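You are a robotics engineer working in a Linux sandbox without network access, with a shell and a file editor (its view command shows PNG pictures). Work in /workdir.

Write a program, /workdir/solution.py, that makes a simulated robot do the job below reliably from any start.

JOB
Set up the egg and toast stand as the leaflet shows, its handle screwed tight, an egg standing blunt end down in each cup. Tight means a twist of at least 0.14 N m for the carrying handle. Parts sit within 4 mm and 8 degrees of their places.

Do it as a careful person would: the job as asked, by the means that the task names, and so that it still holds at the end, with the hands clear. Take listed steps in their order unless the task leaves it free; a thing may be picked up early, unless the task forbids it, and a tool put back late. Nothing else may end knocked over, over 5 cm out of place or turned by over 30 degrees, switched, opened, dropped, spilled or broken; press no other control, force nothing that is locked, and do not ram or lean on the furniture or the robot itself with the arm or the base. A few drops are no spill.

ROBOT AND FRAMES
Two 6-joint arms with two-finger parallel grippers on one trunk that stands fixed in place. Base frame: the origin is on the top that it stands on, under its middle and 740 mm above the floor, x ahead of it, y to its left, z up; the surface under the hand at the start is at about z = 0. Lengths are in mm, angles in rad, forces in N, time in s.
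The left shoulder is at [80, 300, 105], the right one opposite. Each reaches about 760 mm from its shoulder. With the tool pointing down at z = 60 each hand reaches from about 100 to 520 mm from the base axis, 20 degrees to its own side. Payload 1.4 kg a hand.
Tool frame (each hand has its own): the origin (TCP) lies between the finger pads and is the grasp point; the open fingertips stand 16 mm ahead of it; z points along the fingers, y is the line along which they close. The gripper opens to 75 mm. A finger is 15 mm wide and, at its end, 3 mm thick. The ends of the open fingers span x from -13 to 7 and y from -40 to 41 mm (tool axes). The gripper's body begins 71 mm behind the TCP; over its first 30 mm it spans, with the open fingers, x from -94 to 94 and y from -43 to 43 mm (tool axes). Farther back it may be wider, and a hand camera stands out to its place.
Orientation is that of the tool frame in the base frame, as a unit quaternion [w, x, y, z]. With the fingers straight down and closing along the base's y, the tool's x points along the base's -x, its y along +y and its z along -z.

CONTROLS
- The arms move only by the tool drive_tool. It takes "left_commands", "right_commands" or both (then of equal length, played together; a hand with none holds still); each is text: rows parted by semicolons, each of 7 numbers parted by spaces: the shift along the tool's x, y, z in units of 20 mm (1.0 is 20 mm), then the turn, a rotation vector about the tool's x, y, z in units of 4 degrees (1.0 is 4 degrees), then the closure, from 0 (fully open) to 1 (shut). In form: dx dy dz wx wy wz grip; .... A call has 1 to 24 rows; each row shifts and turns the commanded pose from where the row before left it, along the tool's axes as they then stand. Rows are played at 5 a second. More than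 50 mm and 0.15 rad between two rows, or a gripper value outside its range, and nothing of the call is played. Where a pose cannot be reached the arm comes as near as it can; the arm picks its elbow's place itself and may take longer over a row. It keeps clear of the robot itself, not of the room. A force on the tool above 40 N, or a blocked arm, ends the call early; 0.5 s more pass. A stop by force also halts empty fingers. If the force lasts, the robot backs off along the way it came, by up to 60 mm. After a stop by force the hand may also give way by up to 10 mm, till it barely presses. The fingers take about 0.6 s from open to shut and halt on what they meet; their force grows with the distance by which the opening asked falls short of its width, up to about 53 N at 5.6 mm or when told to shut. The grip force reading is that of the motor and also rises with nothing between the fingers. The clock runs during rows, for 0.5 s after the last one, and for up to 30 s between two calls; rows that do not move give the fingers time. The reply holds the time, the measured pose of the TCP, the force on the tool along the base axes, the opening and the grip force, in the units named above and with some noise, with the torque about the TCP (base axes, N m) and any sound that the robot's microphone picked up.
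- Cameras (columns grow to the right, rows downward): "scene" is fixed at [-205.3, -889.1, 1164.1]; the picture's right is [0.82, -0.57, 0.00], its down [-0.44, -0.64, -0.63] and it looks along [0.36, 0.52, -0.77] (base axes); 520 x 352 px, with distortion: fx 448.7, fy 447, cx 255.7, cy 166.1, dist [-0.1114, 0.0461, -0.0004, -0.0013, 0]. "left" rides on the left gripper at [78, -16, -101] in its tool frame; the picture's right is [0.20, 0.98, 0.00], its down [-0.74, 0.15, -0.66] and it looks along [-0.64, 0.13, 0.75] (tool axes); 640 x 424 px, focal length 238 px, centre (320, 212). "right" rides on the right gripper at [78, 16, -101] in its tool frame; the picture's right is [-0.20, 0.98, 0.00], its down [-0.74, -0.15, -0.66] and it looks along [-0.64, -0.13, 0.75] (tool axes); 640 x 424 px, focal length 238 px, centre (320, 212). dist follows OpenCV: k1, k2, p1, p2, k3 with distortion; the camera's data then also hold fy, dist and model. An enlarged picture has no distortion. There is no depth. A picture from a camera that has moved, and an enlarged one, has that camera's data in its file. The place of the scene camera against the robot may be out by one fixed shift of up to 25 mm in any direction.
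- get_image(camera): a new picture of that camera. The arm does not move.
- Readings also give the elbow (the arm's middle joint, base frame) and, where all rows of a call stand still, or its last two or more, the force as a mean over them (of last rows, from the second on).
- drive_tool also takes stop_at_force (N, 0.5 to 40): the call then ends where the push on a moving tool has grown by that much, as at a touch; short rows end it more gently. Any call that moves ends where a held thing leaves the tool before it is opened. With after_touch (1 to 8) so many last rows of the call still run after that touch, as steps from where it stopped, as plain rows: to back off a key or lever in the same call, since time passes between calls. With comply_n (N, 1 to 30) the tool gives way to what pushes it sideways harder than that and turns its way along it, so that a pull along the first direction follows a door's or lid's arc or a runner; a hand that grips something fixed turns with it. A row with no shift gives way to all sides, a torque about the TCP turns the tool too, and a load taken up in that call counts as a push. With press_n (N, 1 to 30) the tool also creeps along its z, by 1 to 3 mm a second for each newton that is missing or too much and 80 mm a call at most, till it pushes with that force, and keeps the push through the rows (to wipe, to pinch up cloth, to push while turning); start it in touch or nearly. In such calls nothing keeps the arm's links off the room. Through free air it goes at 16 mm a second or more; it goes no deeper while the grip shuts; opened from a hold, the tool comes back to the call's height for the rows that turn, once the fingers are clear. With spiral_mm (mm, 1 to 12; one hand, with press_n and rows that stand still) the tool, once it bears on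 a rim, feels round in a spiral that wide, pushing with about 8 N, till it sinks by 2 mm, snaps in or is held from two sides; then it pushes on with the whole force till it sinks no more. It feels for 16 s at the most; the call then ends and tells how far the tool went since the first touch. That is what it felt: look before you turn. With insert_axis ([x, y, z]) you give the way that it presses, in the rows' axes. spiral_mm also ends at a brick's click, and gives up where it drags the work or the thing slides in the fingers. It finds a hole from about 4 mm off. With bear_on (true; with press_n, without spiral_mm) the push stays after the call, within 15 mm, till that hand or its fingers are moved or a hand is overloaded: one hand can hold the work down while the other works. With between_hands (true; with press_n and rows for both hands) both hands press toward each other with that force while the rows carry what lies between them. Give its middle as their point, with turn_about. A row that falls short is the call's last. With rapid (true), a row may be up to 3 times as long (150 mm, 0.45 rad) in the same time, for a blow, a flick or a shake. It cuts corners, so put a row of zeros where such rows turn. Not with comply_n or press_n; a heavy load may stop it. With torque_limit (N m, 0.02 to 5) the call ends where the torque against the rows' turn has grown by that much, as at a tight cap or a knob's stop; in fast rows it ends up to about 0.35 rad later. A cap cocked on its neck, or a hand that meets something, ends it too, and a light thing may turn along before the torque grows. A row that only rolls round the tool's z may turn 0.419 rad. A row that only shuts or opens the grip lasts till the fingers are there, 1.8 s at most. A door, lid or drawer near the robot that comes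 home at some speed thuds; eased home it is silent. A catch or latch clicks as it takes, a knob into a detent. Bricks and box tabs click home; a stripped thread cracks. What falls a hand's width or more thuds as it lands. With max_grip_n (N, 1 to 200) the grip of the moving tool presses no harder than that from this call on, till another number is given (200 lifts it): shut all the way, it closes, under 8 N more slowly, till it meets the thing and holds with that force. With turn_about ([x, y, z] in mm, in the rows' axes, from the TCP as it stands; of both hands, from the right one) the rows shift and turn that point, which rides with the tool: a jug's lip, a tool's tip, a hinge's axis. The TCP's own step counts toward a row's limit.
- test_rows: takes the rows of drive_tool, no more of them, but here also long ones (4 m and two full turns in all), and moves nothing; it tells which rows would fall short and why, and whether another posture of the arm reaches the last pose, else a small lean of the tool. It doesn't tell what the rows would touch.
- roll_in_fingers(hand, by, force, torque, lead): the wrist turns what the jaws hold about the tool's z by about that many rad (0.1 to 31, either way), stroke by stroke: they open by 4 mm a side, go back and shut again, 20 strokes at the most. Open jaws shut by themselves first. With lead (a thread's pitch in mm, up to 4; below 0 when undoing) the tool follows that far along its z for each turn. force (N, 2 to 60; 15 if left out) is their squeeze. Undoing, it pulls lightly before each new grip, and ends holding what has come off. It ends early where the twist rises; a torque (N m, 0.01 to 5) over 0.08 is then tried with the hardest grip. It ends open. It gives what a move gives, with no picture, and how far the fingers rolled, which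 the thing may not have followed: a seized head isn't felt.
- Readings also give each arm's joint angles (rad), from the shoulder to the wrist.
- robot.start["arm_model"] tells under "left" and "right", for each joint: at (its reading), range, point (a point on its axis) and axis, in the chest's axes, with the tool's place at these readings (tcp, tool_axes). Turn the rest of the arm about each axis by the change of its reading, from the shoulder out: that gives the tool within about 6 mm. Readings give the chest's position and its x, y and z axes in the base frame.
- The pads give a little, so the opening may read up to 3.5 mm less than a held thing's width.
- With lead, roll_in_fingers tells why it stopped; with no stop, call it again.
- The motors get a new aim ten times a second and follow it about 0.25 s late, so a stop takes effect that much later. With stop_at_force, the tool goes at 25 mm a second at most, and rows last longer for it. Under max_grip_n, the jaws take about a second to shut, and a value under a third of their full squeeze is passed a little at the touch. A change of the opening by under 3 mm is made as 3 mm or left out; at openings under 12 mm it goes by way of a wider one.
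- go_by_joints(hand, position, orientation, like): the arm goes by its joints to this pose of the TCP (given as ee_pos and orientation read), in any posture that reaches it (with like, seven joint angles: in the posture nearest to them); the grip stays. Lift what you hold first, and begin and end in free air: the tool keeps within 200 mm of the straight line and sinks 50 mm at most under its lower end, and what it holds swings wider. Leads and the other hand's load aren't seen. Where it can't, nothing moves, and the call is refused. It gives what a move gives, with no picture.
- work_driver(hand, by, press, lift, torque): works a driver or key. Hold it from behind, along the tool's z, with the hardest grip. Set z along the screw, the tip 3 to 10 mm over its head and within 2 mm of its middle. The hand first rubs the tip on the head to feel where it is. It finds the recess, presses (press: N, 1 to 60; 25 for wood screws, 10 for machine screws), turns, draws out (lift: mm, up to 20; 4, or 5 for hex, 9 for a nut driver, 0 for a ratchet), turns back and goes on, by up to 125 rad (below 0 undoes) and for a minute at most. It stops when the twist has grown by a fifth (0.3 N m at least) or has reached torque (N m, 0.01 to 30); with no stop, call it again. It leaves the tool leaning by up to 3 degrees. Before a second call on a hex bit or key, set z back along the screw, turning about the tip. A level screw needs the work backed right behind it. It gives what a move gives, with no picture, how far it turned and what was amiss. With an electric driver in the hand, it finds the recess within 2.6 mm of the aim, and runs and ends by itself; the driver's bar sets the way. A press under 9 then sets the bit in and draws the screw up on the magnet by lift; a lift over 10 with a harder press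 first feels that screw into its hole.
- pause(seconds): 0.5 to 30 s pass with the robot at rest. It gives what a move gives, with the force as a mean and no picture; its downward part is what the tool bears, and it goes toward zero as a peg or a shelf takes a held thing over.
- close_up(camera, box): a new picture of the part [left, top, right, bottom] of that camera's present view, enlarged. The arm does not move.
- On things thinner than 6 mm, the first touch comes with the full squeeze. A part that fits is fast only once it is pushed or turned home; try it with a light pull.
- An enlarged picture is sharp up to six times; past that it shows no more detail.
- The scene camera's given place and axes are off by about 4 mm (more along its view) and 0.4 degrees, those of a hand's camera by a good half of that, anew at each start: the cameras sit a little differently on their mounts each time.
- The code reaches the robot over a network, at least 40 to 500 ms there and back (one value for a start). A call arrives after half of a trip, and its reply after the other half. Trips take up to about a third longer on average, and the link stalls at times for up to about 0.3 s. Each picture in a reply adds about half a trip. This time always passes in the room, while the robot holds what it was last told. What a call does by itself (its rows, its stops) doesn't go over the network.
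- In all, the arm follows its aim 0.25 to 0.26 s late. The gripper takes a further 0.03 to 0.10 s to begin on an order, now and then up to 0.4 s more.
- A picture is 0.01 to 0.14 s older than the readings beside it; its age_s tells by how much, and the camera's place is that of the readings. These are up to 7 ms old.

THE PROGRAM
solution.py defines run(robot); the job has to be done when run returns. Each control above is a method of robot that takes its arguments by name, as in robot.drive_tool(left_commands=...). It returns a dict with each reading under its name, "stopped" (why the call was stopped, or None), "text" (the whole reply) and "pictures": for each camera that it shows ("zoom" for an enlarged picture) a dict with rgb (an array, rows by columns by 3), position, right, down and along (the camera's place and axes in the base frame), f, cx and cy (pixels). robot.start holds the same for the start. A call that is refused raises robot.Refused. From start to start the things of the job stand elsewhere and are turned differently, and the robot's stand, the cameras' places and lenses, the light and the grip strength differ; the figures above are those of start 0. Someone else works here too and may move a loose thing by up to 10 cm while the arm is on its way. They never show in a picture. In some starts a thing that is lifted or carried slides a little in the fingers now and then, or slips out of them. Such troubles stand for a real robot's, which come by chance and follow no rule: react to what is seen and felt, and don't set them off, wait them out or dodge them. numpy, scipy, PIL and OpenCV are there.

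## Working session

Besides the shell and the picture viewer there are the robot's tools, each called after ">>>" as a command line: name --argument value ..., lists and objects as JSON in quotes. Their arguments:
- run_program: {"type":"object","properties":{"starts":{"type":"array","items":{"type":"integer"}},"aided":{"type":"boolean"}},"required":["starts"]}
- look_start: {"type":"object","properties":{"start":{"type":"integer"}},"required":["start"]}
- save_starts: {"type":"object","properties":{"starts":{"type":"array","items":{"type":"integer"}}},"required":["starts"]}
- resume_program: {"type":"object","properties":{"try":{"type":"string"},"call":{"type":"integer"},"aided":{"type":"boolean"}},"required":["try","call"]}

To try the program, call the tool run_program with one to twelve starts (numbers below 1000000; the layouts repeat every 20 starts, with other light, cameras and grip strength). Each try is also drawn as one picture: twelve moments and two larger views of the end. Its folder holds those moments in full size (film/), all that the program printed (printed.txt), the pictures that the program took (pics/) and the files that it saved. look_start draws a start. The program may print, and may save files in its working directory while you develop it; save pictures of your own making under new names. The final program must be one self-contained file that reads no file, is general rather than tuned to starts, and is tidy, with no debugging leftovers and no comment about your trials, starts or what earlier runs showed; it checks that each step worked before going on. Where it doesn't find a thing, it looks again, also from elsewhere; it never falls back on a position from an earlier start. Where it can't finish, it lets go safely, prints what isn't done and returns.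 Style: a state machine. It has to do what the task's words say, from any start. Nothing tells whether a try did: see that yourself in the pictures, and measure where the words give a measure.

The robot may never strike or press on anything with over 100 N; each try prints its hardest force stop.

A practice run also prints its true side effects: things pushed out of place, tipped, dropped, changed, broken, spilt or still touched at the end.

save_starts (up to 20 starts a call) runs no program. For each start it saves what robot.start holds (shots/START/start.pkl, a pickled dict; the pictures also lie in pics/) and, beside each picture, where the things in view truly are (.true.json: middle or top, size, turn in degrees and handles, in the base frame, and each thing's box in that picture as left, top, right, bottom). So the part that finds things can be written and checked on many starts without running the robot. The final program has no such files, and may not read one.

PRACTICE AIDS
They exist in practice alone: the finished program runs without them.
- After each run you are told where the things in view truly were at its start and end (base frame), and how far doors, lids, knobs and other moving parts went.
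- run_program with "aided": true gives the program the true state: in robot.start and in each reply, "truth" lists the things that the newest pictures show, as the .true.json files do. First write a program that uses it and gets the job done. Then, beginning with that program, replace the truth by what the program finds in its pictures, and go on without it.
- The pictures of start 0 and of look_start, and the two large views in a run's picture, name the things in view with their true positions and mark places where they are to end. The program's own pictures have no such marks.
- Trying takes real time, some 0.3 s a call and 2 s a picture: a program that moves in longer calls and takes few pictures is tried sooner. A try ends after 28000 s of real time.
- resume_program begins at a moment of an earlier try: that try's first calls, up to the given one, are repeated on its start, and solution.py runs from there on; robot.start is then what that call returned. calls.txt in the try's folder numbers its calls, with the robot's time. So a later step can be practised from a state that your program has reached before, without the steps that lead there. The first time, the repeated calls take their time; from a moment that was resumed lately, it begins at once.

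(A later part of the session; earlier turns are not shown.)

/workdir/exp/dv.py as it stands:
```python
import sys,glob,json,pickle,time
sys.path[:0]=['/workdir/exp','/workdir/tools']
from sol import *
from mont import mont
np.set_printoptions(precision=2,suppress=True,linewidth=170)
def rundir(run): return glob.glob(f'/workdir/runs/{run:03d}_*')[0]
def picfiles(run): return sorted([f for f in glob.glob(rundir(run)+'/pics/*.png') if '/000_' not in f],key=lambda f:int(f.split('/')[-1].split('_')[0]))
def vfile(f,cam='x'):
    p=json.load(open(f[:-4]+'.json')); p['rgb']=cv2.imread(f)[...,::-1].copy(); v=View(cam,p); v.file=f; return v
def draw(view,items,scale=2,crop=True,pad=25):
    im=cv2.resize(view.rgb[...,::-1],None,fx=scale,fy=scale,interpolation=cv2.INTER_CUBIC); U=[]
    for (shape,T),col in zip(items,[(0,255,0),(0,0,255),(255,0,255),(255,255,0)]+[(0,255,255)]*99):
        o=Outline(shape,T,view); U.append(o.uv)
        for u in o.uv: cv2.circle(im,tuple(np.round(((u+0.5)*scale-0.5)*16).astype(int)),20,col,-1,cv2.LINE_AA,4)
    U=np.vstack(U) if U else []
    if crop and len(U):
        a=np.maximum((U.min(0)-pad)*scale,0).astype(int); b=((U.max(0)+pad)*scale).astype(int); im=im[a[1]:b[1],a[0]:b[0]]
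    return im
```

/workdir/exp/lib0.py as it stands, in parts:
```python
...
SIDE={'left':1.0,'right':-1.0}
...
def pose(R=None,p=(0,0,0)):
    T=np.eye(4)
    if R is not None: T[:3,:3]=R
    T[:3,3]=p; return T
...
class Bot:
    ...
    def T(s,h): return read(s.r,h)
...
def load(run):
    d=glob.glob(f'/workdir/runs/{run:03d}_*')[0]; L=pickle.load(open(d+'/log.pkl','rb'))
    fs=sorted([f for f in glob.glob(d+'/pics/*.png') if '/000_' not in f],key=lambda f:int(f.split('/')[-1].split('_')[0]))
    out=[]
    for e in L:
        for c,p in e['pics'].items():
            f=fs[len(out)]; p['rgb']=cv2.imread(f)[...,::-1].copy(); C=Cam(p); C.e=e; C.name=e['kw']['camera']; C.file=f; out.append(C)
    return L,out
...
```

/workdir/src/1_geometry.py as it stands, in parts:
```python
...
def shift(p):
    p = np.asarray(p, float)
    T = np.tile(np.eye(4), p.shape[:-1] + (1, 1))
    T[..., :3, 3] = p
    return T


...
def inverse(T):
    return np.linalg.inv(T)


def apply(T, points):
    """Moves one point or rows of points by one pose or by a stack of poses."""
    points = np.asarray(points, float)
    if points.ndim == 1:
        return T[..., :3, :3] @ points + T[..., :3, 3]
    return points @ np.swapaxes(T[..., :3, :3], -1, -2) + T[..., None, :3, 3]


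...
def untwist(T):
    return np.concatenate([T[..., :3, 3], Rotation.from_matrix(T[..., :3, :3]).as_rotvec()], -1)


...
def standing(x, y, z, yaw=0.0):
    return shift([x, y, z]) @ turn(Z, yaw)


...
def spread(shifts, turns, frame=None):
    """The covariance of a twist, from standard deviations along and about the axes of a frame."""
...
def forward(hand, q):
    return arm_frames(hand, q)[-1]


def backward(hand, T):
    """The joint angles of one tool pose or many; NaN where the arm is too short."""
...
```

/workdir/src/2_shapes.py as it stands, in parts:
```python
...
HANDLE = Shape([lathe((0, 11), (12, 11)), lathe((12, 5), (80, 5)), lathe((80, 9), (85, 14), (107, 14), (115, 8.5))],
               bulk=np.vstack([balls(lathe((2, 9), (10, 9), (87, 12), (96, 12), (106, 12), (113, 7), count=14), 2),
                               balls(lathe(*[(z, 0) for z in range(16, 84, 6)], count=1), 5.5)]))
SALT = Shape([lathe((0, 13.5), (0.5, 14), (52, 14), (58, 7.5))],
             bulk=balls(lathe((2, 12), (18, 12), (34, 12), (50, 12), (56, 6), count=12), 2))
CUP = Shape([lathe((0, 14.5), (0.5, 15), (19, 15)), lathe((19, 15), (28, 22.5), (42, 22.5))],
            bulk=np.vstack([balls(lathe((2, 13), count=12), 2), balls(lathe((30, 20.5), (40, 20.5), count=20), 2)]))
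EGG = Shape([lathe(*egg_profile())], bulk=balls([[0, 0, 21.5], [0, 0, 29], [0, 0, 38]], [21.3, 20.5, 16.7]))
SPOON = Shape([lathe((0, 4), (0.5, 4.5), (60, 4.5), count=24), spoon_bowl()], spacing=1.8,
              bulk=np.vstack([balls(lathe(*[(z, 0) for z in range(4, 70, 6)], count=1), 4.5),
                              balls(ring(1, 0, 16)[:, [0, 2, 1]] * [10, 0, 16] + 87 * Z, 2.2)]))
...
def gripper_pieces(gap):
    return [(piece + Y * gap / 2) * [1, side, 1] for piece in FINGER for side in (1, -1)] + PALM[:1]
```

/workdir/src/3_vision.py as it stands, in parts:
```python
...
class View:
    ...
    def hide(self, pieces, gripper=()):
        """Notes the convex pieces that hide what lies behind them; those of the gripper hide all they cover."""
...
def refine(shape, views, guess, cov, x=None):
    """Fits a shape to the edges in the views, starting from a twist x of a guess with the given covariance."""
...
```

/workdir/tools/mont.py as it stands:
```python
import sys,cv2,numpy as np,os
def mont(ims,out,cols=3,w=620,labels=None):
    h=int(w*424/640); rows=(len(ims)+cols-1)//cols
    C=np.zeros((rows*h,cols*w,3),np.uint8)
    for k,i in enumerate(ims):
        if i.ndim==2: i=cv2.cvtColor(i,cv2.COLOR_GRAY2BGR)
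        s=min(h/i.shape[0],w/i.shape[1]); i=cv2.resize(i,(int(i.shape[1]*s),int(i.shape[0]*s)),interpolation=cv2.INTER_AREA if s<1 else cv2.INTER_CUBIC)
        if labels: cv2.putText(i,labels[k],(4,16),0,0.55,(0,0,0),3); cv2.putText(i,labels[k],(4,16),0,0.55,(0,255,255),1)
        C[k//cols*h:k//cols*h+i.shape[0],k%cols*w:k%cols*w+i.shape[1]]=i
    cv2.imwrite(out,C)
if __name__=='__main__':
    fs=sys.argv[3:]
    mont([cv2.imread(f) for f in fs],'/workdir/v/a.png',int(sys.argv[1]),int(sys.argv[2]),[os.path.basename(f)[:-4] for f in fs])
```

```bash
cd /workdir && cat exp/core0.py exp/cal4.py exp/e4.py tools/dry.py; ls runs/008_start4 runs/008_start4/pics | head -80; ls shots/4 shots/4/pics
```

```text
import math, pickle
import numpy as np, cv2
from scipy.spatial.transform import Rotation as Rot
SIDE={'left':1.0,'right':-1.0}
def rotv(v): return cv2.Rodrigues(np.asarray(v,float))[0]
def vrot(R): return Rot.from_matrix(R).as_rotvec()
def rx(a): return rotv([a,0,0])
def ry(a): return rotv([0,a,0])
def rz(a): return rotv([0,0,a])
def pose(R=None,p=(0,0,0)):
    T=np.eye(4)
    if R is not None: T[:3,:3]=R
    T[:3,3]=p; return T
def inv(T): return pose(T[:3,:3].T,-T[:3,:3].T@T[:3,3])
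def app(T,P): return np.asarray(P,float)@T[:3,:3].T+T[:3,3]
DOWN=np.diag([-1.,1,-1])
# canonical joints: yaw, shoulder, elbow, pitch, side, roll
LO=np.array([-2.58,-1.535,0.035,-1.535,-1.535,-2.059]); HI=np.array([2.58,2.059,3.054,1.535,1.535,2.059])
FA=math.hypot(245,60); FB=math.atan2(60,245)
def canon(hand,j):
    s=SIDE[hand]
    return np.array([-s*j[0],j[1],j[3],j[4],-s*(j[5]-math.pi/2),-s*j[6]])
def frames(hand,q):
    A=pose(rz(q[0]),[60,300*SIDE[hand],105]); B=A@pose(ry(q[1]),[20,0,0]); C=B@pose(ry(q[2]),[0,0,264])
    D=C@pose(ry(q[3]),[-60,0,245]); E=D@pose(rx(q[4]),[0,0,74]); F=E@pose(rz(q[5])); G=F@pose(None,[44.0,0,166.3])
    return A,B,C,D,E,F,G
def fk(hand,q): return frames(hand,q)[-1]
def ik(hand,T):
    w=app(T,[-44.0,0,-166.3])-[60,300*SIDE[hand],105]
    q0=math.atan2(w[1],w[0]); R=rz(-q0)@T[:3,:3]
    q4=-math.asin(np.clip(R[1,2],-1,1)); s=math.atan2(R[0,2],R[2,2])%(2*math.pi); q5=math.atan2(R[1,0],R[1,1])
    r=math.hypot(w[0],w[1])-20-74*math.sin(s); z=w[2]-74*math.cos(s)
    c=(r*r+z*z-264**2-FA**2)/(2*264*FA)
    if abs(c)>1: return None
    e=math.acos(c); q1=math.atan2(r,z)-math.atan2(FA*math.sin(e),264+FA*c); q2=e+FB
    return np.array([q0,q1,q2,s-q1-q2,q4,q5])
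def margin(hand,T):
    q=ik(hand,T)
    return -1 if q is None else min((q-LO).min(),(HI-q).min(),q[2]-FB-0.2)
def tool(p,az=0,tilt=0,roll=0):
    az,tilt,roll=np.radians([az,tilt,roll])
    return pose(rz(az)@ry(-tilt)@DOWN@rz(roll),p)
def read(r,hand):
    w,x,y,z=r[hand+'_orientation']
    return pose(Rot.from_quat([x,y,z,w]).as_matrix(),r[hand+'_ee_pos'])
np.set_printoptions(precision=2,suppress=True,linewidth=170)
class Bot:
    def __init__(s,robot):
        s.robot=robot; s.r=robot.start; s.cmd={h:read(s.r,h) for h in SIDE}; s.grip={h:0. for h in SIDE}; s.log=[]; s.n=0
    def T(s,h): return read(s.r,h)
    def q(s,h): return canon(h,s.r[h+'_joint angles'])
    def call(s,name,**kw):
        r=getattr(s.robot,name)(**kw); s.n+=1
        if 'left_ee_pos' in r: s.r=r
        s.log.append(dict(n=s.n,name=name,kw=kw,cmd={h:s.cmd[h].copy() for h in SIDE},state={k:v for k,v in s.r.items() if k!='pictures'},truth=r.get('truth'),pics={c:{k:v for k,v in p.items() if k!='rgb'} for c,p in r['pictures'].items()}))
        return r
    def rows(s,h,Ts,**kw):
        for i in range(0,len(Ts),24):
            out=[]
            for T in Ts[i:i+24]:
                D=inv(s.cmd[h])@T; s.cmd[h]=T
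                out.append(' '.join('%.5f'%v for v in [*D[:3,3]/20,*np.degrees(vrot(D[:3,:3]))/4,s.grip[h]]))
            r=s.call('drive_tool',**{h+'_commands':';'.join(out)},**kw)
            ex=[l for l in r['text'].split('\n') if not l.startswith(('left_','right_','chest','time')) and 'joints allow' not in l]
            if ex or r['stopped']: print('  !',s.n,r['stopped'],ex)
            if r['stopped']: break
        return r
    def line(s,h,T,step=20,**kw):
        A=s.cmd[h]; w=vrot(A[:3,:3].T@T[:3,:3]); d=T[:3,3]-A[:3,3]
        n=max(1,math.ceil(max(np.linalg.norm(d)/step,np.linalg.norm(w)/0.1)))
        return s.rows(h,[pose(A[:3,:3]@rotv(w*k/n),A[:3,3]+d*k/n) for k in range(1,n+1)],**kw)
    def joint(s,h,T,**kw):
        a,b=ik(h,s.cmd[h]),ik(h,T); assert margin(h,T)>0,(margin(h,T),b)
        n=1
        while True:
            Ts=[fk(h,a+(b-a)*k/n) for k in range(n+1)]
            if all(np.linalg.norm(U[:3,3]-V[:3,3])<35 and np.linalg.norm(vrot(U[:3,:3].T@V[:3,:3]))<0.13 for U,V in zip(Ts,Ts[1:])): break
            n+=1
        return s.rows(h,Ts[1:],**kw)
    def pic(s,c,box=None):
        r=s.call('get_image',camera=c) if box is None else s.call('close_up',camera=c,box=[int(round(v)) for v in box])
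        s.truth=r.get('truth')
        return r['pictures'][c if box is None else 'zoom']
    def scene_at(s,P,half=120):
        c=s.scene if hasattr(s,'scene') else s.robot.start['pictures']['scene']; d=np.asarray(P)-c['position']; z=d@c['along']
        u=c['cx']+c['f']*(d@c['right'])/z; v=c['cy']+c['f']*(d@c['down'])/z; k=c['f']*half/z
        return s.pic('scene',[max(0,u-k),max(0,v-k),min(520,u+k),min(352,v+k)])
    def show(s,h,tag=''):
        T=s.T(h); C=s.cmd[h]
        print(s.n,tag,'t%.1f'%s.r['time'],'p',T[:3,3],'err',T[:3,3]-C[:3,3],'dq',(1000*(s.q(h)-ik(h,C))).round(0),'F',s.r[h+'_force'],'gap',s.r[h+'_finger_gap'],s.r[h+'_grasp_force'])
    def save(s): pickle.dump(s.log,open('log.pkl','wb'))
def run(robot):
    b=Bot(robot)
    try: main(b)
    finally: b.save()
CAL={'right':(np.array([-11.1,1.2,-1.2]),np.array([-2.5,-4.4,.7,-45,-3.8,-5.5])/1000),'left':(np.zeros(3),np.zeros(6))}
def tocmd(h,T): return fk(h,ik(h,pose(None,-CAL[h][0])@T)-CAL[h][1])
def totrue(h,T): return pose(None,CAL[h][0])@fk(h,ik(h,T)+CAL[h][1])
def up(T,z): return pose(None,[0,0,z])@T
def settle(b,h,T):
    T=tocmd(h,T); b.line(h,T,step=10); q=ik(h,T)
    b.rows(h,[fk(h,q+np.array([.6,1,-1,1,1,1])*a*(-1)**i) for i,a in enumerate(np.linspace(0.022,0.010,6))]+[T])
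def grasp(p,az,tilt,ydir):
    z=tool(p,az,tilt)[:3,2]; y=np.array(ydir,float); y-=z*(y@z); y/=np.linalg.norm(y)
    return pose(np.array([np.cross(y,z),y,z]).T,p)
def zoomat(b,c,P,half):
    X={'right':pose(np.array([[-0.2031,-0.7389,-0.6425],[0.9792,-0.1539,-0.1325],[0,-0.656,0.7547]]),[78,16,-101]),'left':pose(np.array([[0.2031,-0.7389,-0.6425],[0.9792,0.1539,0.1325],[0,-0.656,0.7547]]),[78,-16,-101])}[c]
    d=app(inv(totrue(c,b.T(c))@X),P); u,v=d[:2]/d[2]*237.5+[320,212]; k=237.5*half/d[2]
    return b.pic(c,[max(0,u-k),max(0,v-k),min(640,u+k),min(424,v+k)])
def main(b):
    h='right'
    b.joint(h,tool([290,-400,190],-20,15))
    b.joint('left',tool([400,250,250],-20,40))
    b.joint('left',tool([300,-10,260],-60,55))
    b.joint('left',tool([330,150,280],-40,55))
    z=tool([0,0,0],45,35)[:3,2]
    jobs=[('cup',tool([273,-397,44],-25,10),0.1,20,20),('egg',tool([385,-400,36],-17,10),0.1,8,10),('salt',tool([481,-552,52],-30,20),0.3,20,20),
      ('handle',tool([392.6,15.3,110],44,23),0.3,200,50),('spoon',grasp([258.2,24.2,96],90,20,[-1,0,0]),0.7,200,40),('hoop',grasp(np.array([433.3,65,86.5])-4*z,45,35,np.cross(z,[-1,0,0])),0.7,200,40)]
    for name,G,g,f,mid in jobs:
        b.grip[h]=g; b.joint(h,tocmd(h,up(G,25))@pose(None,[0,0,-45])); b.line(h,tocmd(h,up(G,25))); settle(b,h,G); b.pic(h)
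        b.grip[h]=1; b.rows(h,[b.cmd[h]]*3,max_grip_n=f); b.show(h,name)
        b.line(h,tocmd(h,up(G,25)),step=5); b.line(h,tocmd(h,up(G,25))@pose(None,[0,0,-60]),step=10)
        a=np.arctan2(G[1,2],G[0,2]); S=pose(rz(np.radians(30)-a)@G[:3,:3],[330,-150,180])
        b.joint(h,tocmd(h,S)); b.show(h); zoomat(b,h,S[:3,3]-[0,0,mid],60)
        b.joint('left',tool([235,-50,200],-50,50)); zoomat(b,'left',S[:3,3]-[0,0,mid],75); 
        if mid>30: zoomat(b,'left',S[:3,3]-[0,0,90],35)
        b.joint('left',tool([330,150,280],-40,55))
        b.joint(h,tocmd(h,up(G,25))@pose(None,[0,0,-60])); b.line(h,tocmd(h,up(G,25))); settle(b,h,up(G,19)); b.line(h,tocmd(h,up(G,-4)),step=3); b.show(h)
        b.grip[h]=g; b.rows(h,[b.cmd[h]]*2); b.line(h,tocmd(h,up(G,25))); b.line(h,tocmd(h,up(G,25))@pose(None,[0,0,-60]))
        b.joint(h,tool([300,-250,200],10,20))
import pickle,runpy,sys,os
class R:
    start=pickle.load(open('/workdir/shots/4/start.pkl','rb'))
    def __getattr__(s,n): return lambda **k: dict(s.start,pictures=dict(s.start['pictures'],zoom=s.start['pictures']['left']))
os.chdir('/tmp'); runpy.run_path('/workdir/solution.py')['run'](R())
runs/008_start4:
calls.txt
film
film.png
log.pkl
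pics
printed.txt
solution.py

runs/008_start4/pics:
000_left.json
000_left.png
000_right.json
000_right.png
000_scene.json
000_scene.png
011_right.json
011_right.png
018_zoom.json
018_zoom.png
020_zoom.json
020_zoom.png
039_right.json
039_right.png
046_zoom.json
046_zoom.png
048_zoom.json
048_zoom.png
067_right.json
067_right.png
074_zoom.json
074_zoom.png
076_zoom.json
076_zoom.png
095_right.json
095_right.png
101_zoom.json
101_zoom.png
103_zoom.json
103_zoom.png
104_zoom.json
104_zoom.png
122_right.json
122_right.png
128_zoom.json
128_zoom.png
130_zoom.json
130_zoom.png
131_zoom.json
131_zoom.png
149_right.json
149_right.png
154_zoom.json
154_zoom.png
156_zoom.json
156_zoom.png
158_zoom.json
158_zoom.png
shots/4:
pics
start.pkl

shots/4/pics:
000_left.json
000_left.png
000_left.true.json
000_right.json
000_right.png
000_right.true.json
000_scene.json
000_scene.png
000_scene.true.json
```

View /workdir/start0/pics/000_scene.png

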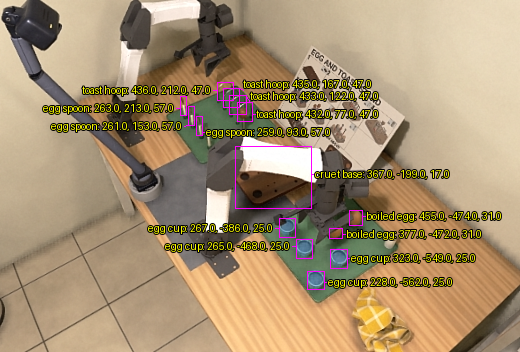

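```bash
cd /workdir && rm -f v/a.png && P=runs/008_start4/pics && python3 tools/mont.py 3 640 $P/018_zoom.png $P/020_zoom.png $P/011_right.png $P/046_zoom.png $P/048_zoom.png $P/039_right.png $P/074_zoom.png $P/076_zoom.png $P/067_right.png
```

```text
(no output)
```

View /workdir/v/a.png

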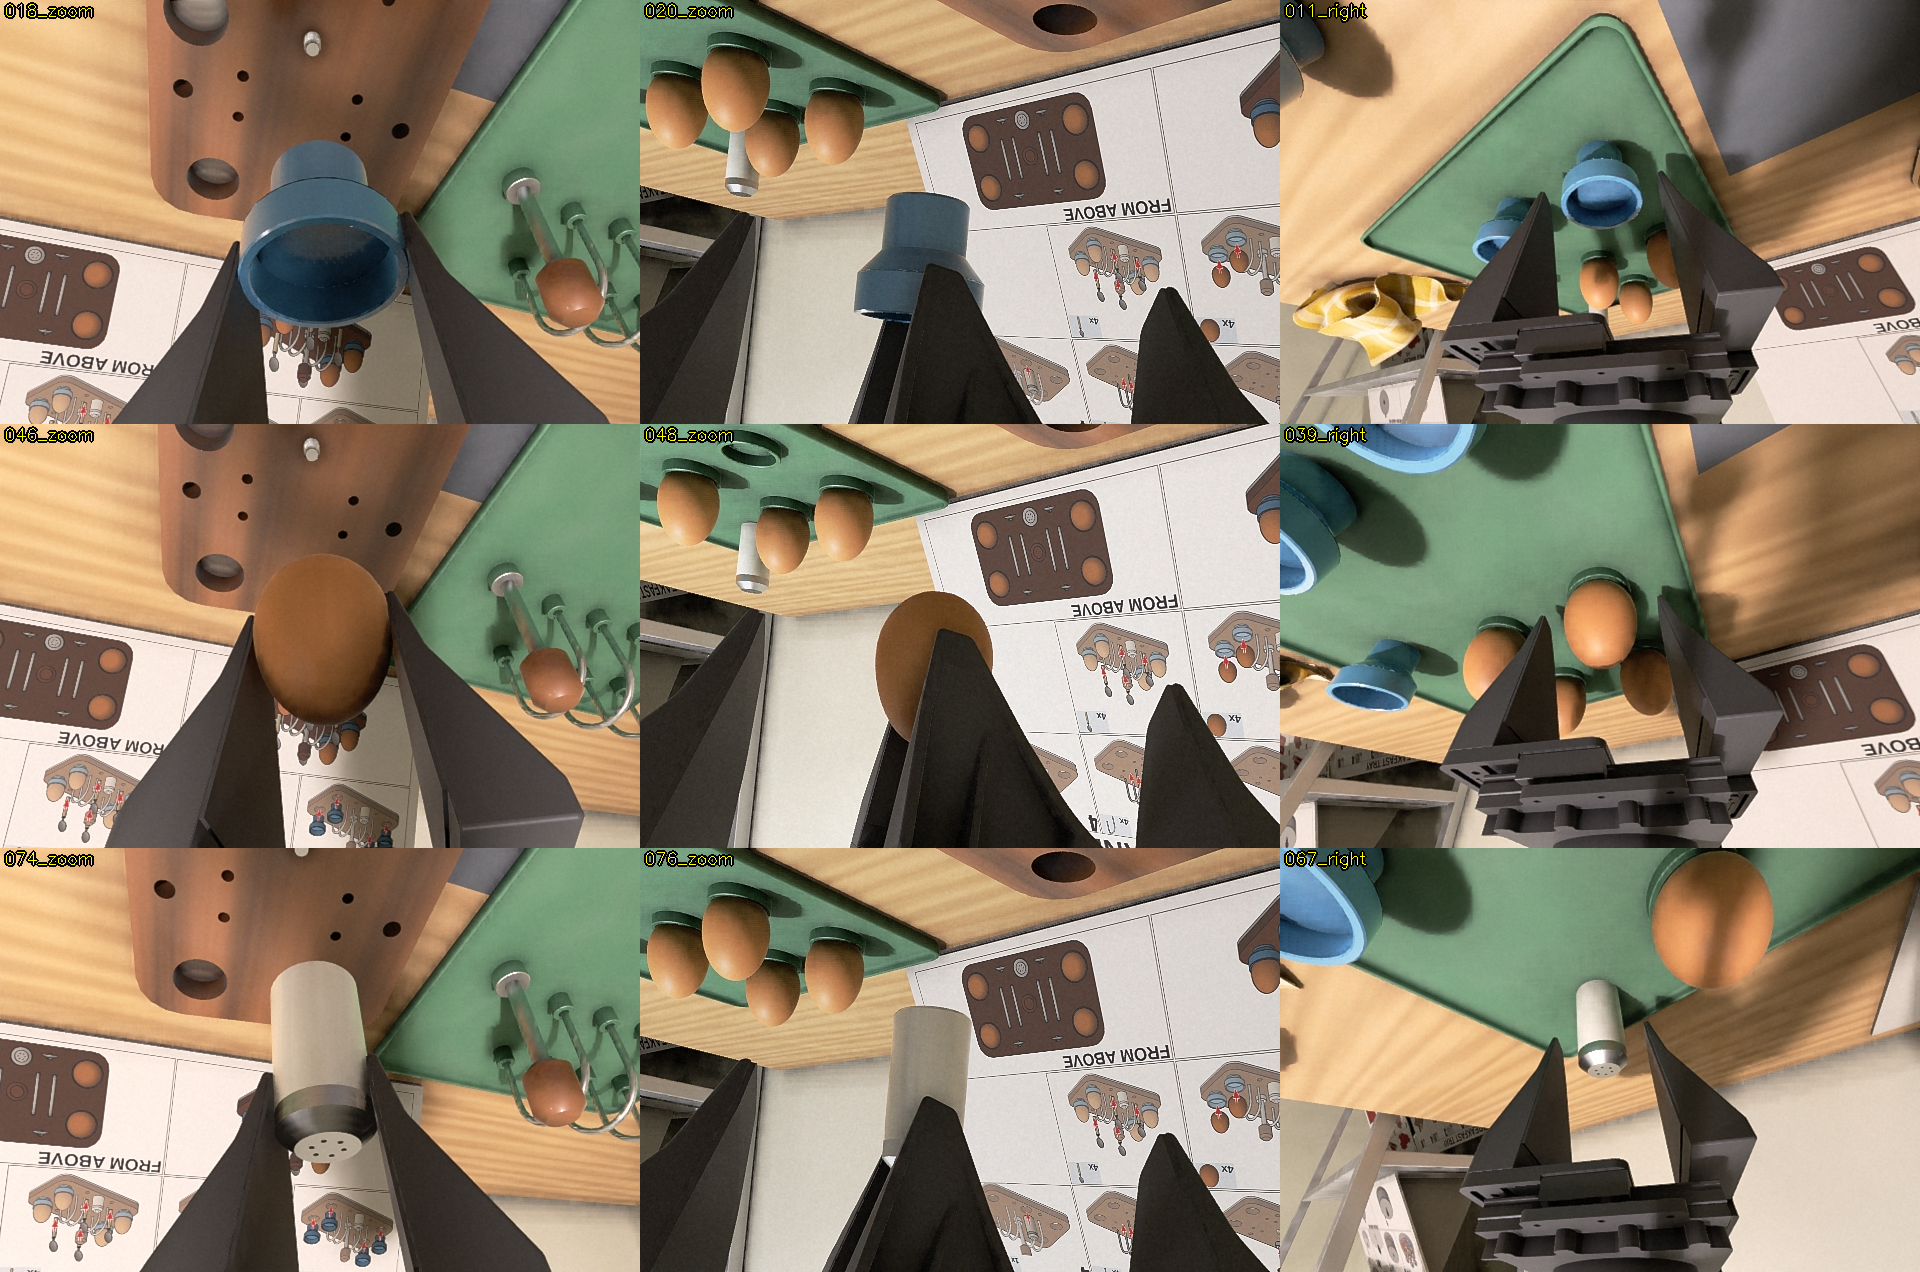

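```bash
cd /workdir && rm -f v/a.png && P=runs/008_start4/pics && python3 tools/mont.py 3 640 $P/101_zoom.png $P/103_zoom.png $P/104_zoom.png $P/128_zoom.png $P/130_zoom.png $P/131_zoom.png $P/154_zoom.png $P/156_zoom.png $P/158_zoom.png
```

```text
(no output)
```

View /workdir/v/a.png

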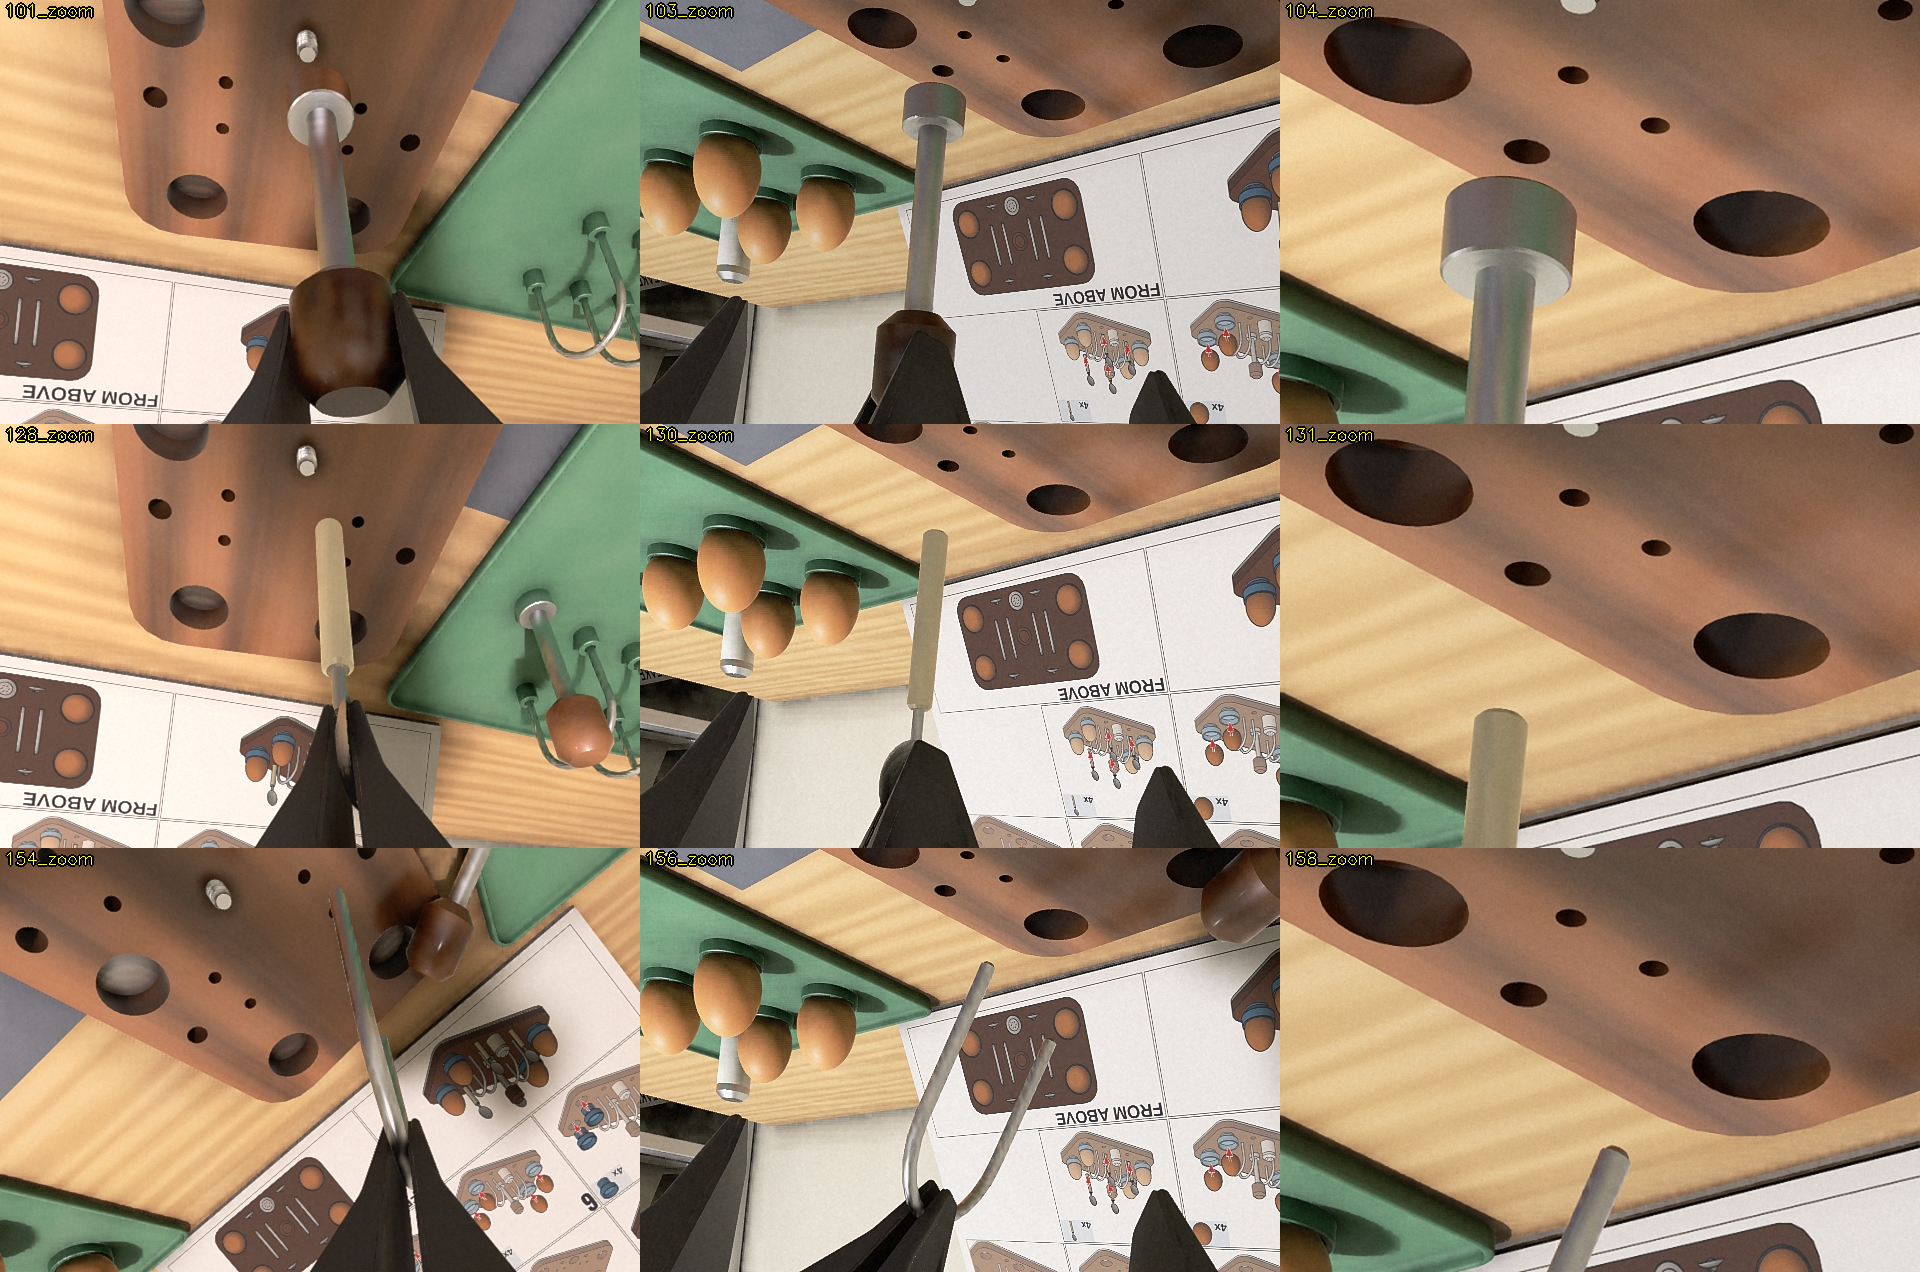

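```bash
cd /workdir && python3 -c "
import pickle,json,glob
L=pickle.load(open('runs/008_start4/log.pkl','rb'))
seen={}
for l in L:
    for t in (l['truth'] or []):
        if t['name'] not in seen: seen[t['name']]=t
for k,v in seen.items(): print(k,v)
print(json.load(open('runs/008_start4/pics/020_zoom.json')))
print(L[5]['state'].keys())
"; cat exp/lib0.py | sed -n 1,5p; tail -5 runs/008_start4/calls.txt | cut -c1-200
```

```text
cruet base {'name': 'cruet base', 'centre': [338.0, -147.0, 17.0], 'size': [246.0, 152.0, 34.0], 'yaw': 5.0, 'tilt': 0, 'foot_top_z': [0.0, 34.0]}
toast hoop {'name': 'toast hoop', 'centre': [440.0, 200.0, 47.0], 'size': [5.0, 66.0, 85.0], 'yaw': -93.0, 'tilt': 0, 'foot_top_z': [4.0, 89.0]}
egg cup {'name': 'egg cup', 'centre': [273.0, -397.0, 25.0], 'size': [45.0, 45.0, 42.0], 'yaw': -90.0, 'tilt': 0, 'foot_top_z': [4.0, 46.0]}
boiled egg {'name': 'boiled egg', 'centre': [463.0, -400.0, 31.0], 'size': [42.0, 42.0, 54.0], 'yaw': -90.0, 'tilt': 0, 'foot_top_z': [4.0, 59.0]}
egg spoon {'name': 'egg spoon', 'centre': [267.0, 204.0, 57.0], 'size': [24.0, 9.0, 105.0], 'yaw': -93.0, 'tilt': 0, 'foot_top_z': [4.0, 109.0]}
{'position': [141.4, 38.2, 208.0], 'right': [0.6708, 0.724, -0.1611], 'down': [0.0993, 0.1277, 0.9868], 'along': [0.735, -0.6779, 0.0137], 'f': 757.0, 'cx': 323.2, 'cy': 363.4, 'age_s': 0.094}
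dict_keys(['stopped', 'text', 'time', 'left_ee_pos', 'left_orientation', 'left_force', 'left_torque', 'left_finger_gap', 'left_grasp_force', 'left_joint angles', 'left_elbow', 'right_ee_pos', 'right_orientation', 'right_force', 'right_torque', 'right_finger_gap', 'right_grasp_force', 'right_joint angles', 'right_elbow', "right joints allow a turn about the tool's z of", 'chest position', 'chest axes', 'truth'])
import math, pickle
import numpy as np, cv2
from scipy.spatial.transform import Rotation as Rot
SIDE={'left':1.0,'right':-1.0}
def rotv(v): return cv2.Rodrigues(np.asarray(v,float))[0]
135 228.6 s drive_tool
136 229.9 s drive_tool
137 231.1 s drive_tool
138 232.6 s drive_tool
139 235.3 s drive_tool
```

```bash
cd /workdir && cat > /tmp/t1.py <<'E'
import sys; sys.path.insert(0,'/workdir/exp')
from dv import *
import lib0
CALq=np.array([-2.5,-4.4,.7,-45,-3.8,-5.5])/1000; CALs=np.array([-11.1,1.2,-1.2])
L=pickle.load(open(rundir(8)+'/log.pkl','rb'))
pl=[l for l in L if l['pics']]; fs=picfiles(8)
def canon(h,j):
    s=SIDE[h]; return np.array([-s*j[0],j[1],j[3],j[4],-s*(j[5]-math.pi/2),-s*j[6]])
def read(r,h):
    w,x,y,z=r[h+'_orientation']; T=shift(r[h+'_ee_pos']); T[:3,:3]=Rotation.from_quat([x,y,z,w]).as_matrix(); return T
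V={}
for l,f in zip(pl,fs):
    h=l['kw']['camera']; v=vfile(f,h); T=read(l['state'],h); q=backward(h,T)
    if f==fs[0]: print(q-canon(h,l['state'][h+'_joint angles']), untwist(inverse(T)@forward(h,q)))
    v.tool=shift(CALs)@forward(h,q+CALq) if h=='right' else T
    v.pose=v.tool@shift([4,1.4,-2.3] if h=='right' else [0,0,0])@inverse(T)@v.reported
    v.state=l['state']; V[int(f.split('/')[-1][:3])]=v
    Tr=shift(CALs)@forward('right',backward('right',read(l['state'],'right'))+CALq); v.Tr=Tr
tool=lib0.tool
def grasp(p,az,tilt,ydir):
    z=tool(p,az,tilt)[:3,2]; y=np.array(ydir,float); y-=z*(y@z); y/=np.linalg.norm(y)
    return lib0.pose(np.array([np.cross(y,z),y,z]).T,p)
jobs=[('cup',CUP,tool([273,-397,44],-25,10),standing(273,-397,4),18,20),('egg',EGG,tool([385,-400,36],-17,10),standing(385,-400,4.5),46,48),('salt',SALT,tool([481,-552,52],-30,20),standing(481,-552,4),74,76),
('handle',HANDLE,tool([392.6,15.3,110],44,23),standing(392.6,15.3,4),101,103),('spoon',SPOON,grasp([258.2,24.2,96],90,20,[-1,0,0]),standing(258.2,24.2,4,math.pi/2),128,130)]
if __name__=='__main__':
  ims=[]
  for name,S,G,P,a,b in jobs:
    for k in (a,b):
        v=V[k]; guess=v.Tr@inverse(G)@P
        g=[apply(v.Tr,p) for p in gripper_pieces(v.state['right_finger_gap'])]
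        if k==a: v.hide([],g)
        t=time.time(); F=refine(S,[v],guess,spread(3 if k==a else 8,0.04,shift(S.middle)))
        print(name,k,F.x,F.support,F.count,np.sqrt(np.diag(F.cov))[:3],'%.2f'%(time.time()-t))
        ims.append(draw(v,[(S,F.pose)],scale=3,pad=15))
  mont(ims,'/workdir/v/a.png',3,660)
E
rm -f v/a.png; python3 /tmp/t1.py
```

```text
[-0.  0.  0. -0. -0. -0.] [-0.  0.  0.  0. -0.  0.]
cup 18 [ 2.24 -1.77 -4.11 -0.01  0.   -0.  ] 0.8771929824561403 57 [0.15 0.15 0.18] 0.22
cup 20 [-11.45  -4.27  16.06  -0.03   0.07  -0.  ] 0.810126582278481 79 [0.14 0.61 0.1 ] 0.27
egg 46 [ 0.48  1.39  0.28  0.03  0.03 -0.  ] 1.0 34 [0.28 0.23 0.36] 0.20
egg 48 [-10.02  -4.96  15.99   0.     0.03   0.01] 0.7213114754098361 61 [0.21 0.92 0.12] 0.26
salt 74 [ 3.19 -1.34  2.37 -0.02 -0.02 -0.  ] 0.8108108108108109 37 [0.18 0.14 0.4 ] 0.21
salt 76 [-10.93  -5.17  17.65  -0.04   0.07  -0.01] 0.8484848484848485 66 [0.26 0.85 0.15] 0.27
handle 101 [ 4.69  1.79  4.21  0.   -0.03 -0.  ] 0.891566265060241 83 [0.09 0.08 0.14] 0.23
handle 103 [ -0.12 -13.67  18.37  -0.06   0.01  -0.  ] 0.7222222222222222 126 [0.42 0.28 0.16] 0.28
spoon 128 [-1.58  0.2   6.46  0.01 -0.02 -0.01] 0.9622641509433962 53 [0.42 0.09 0.65] 0.21
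spoon 130 [-12.77  -6.08  23.07   0.     0.06   0.02] 0.6953125 128 [0.37 1.65 0.15] 0.27
```

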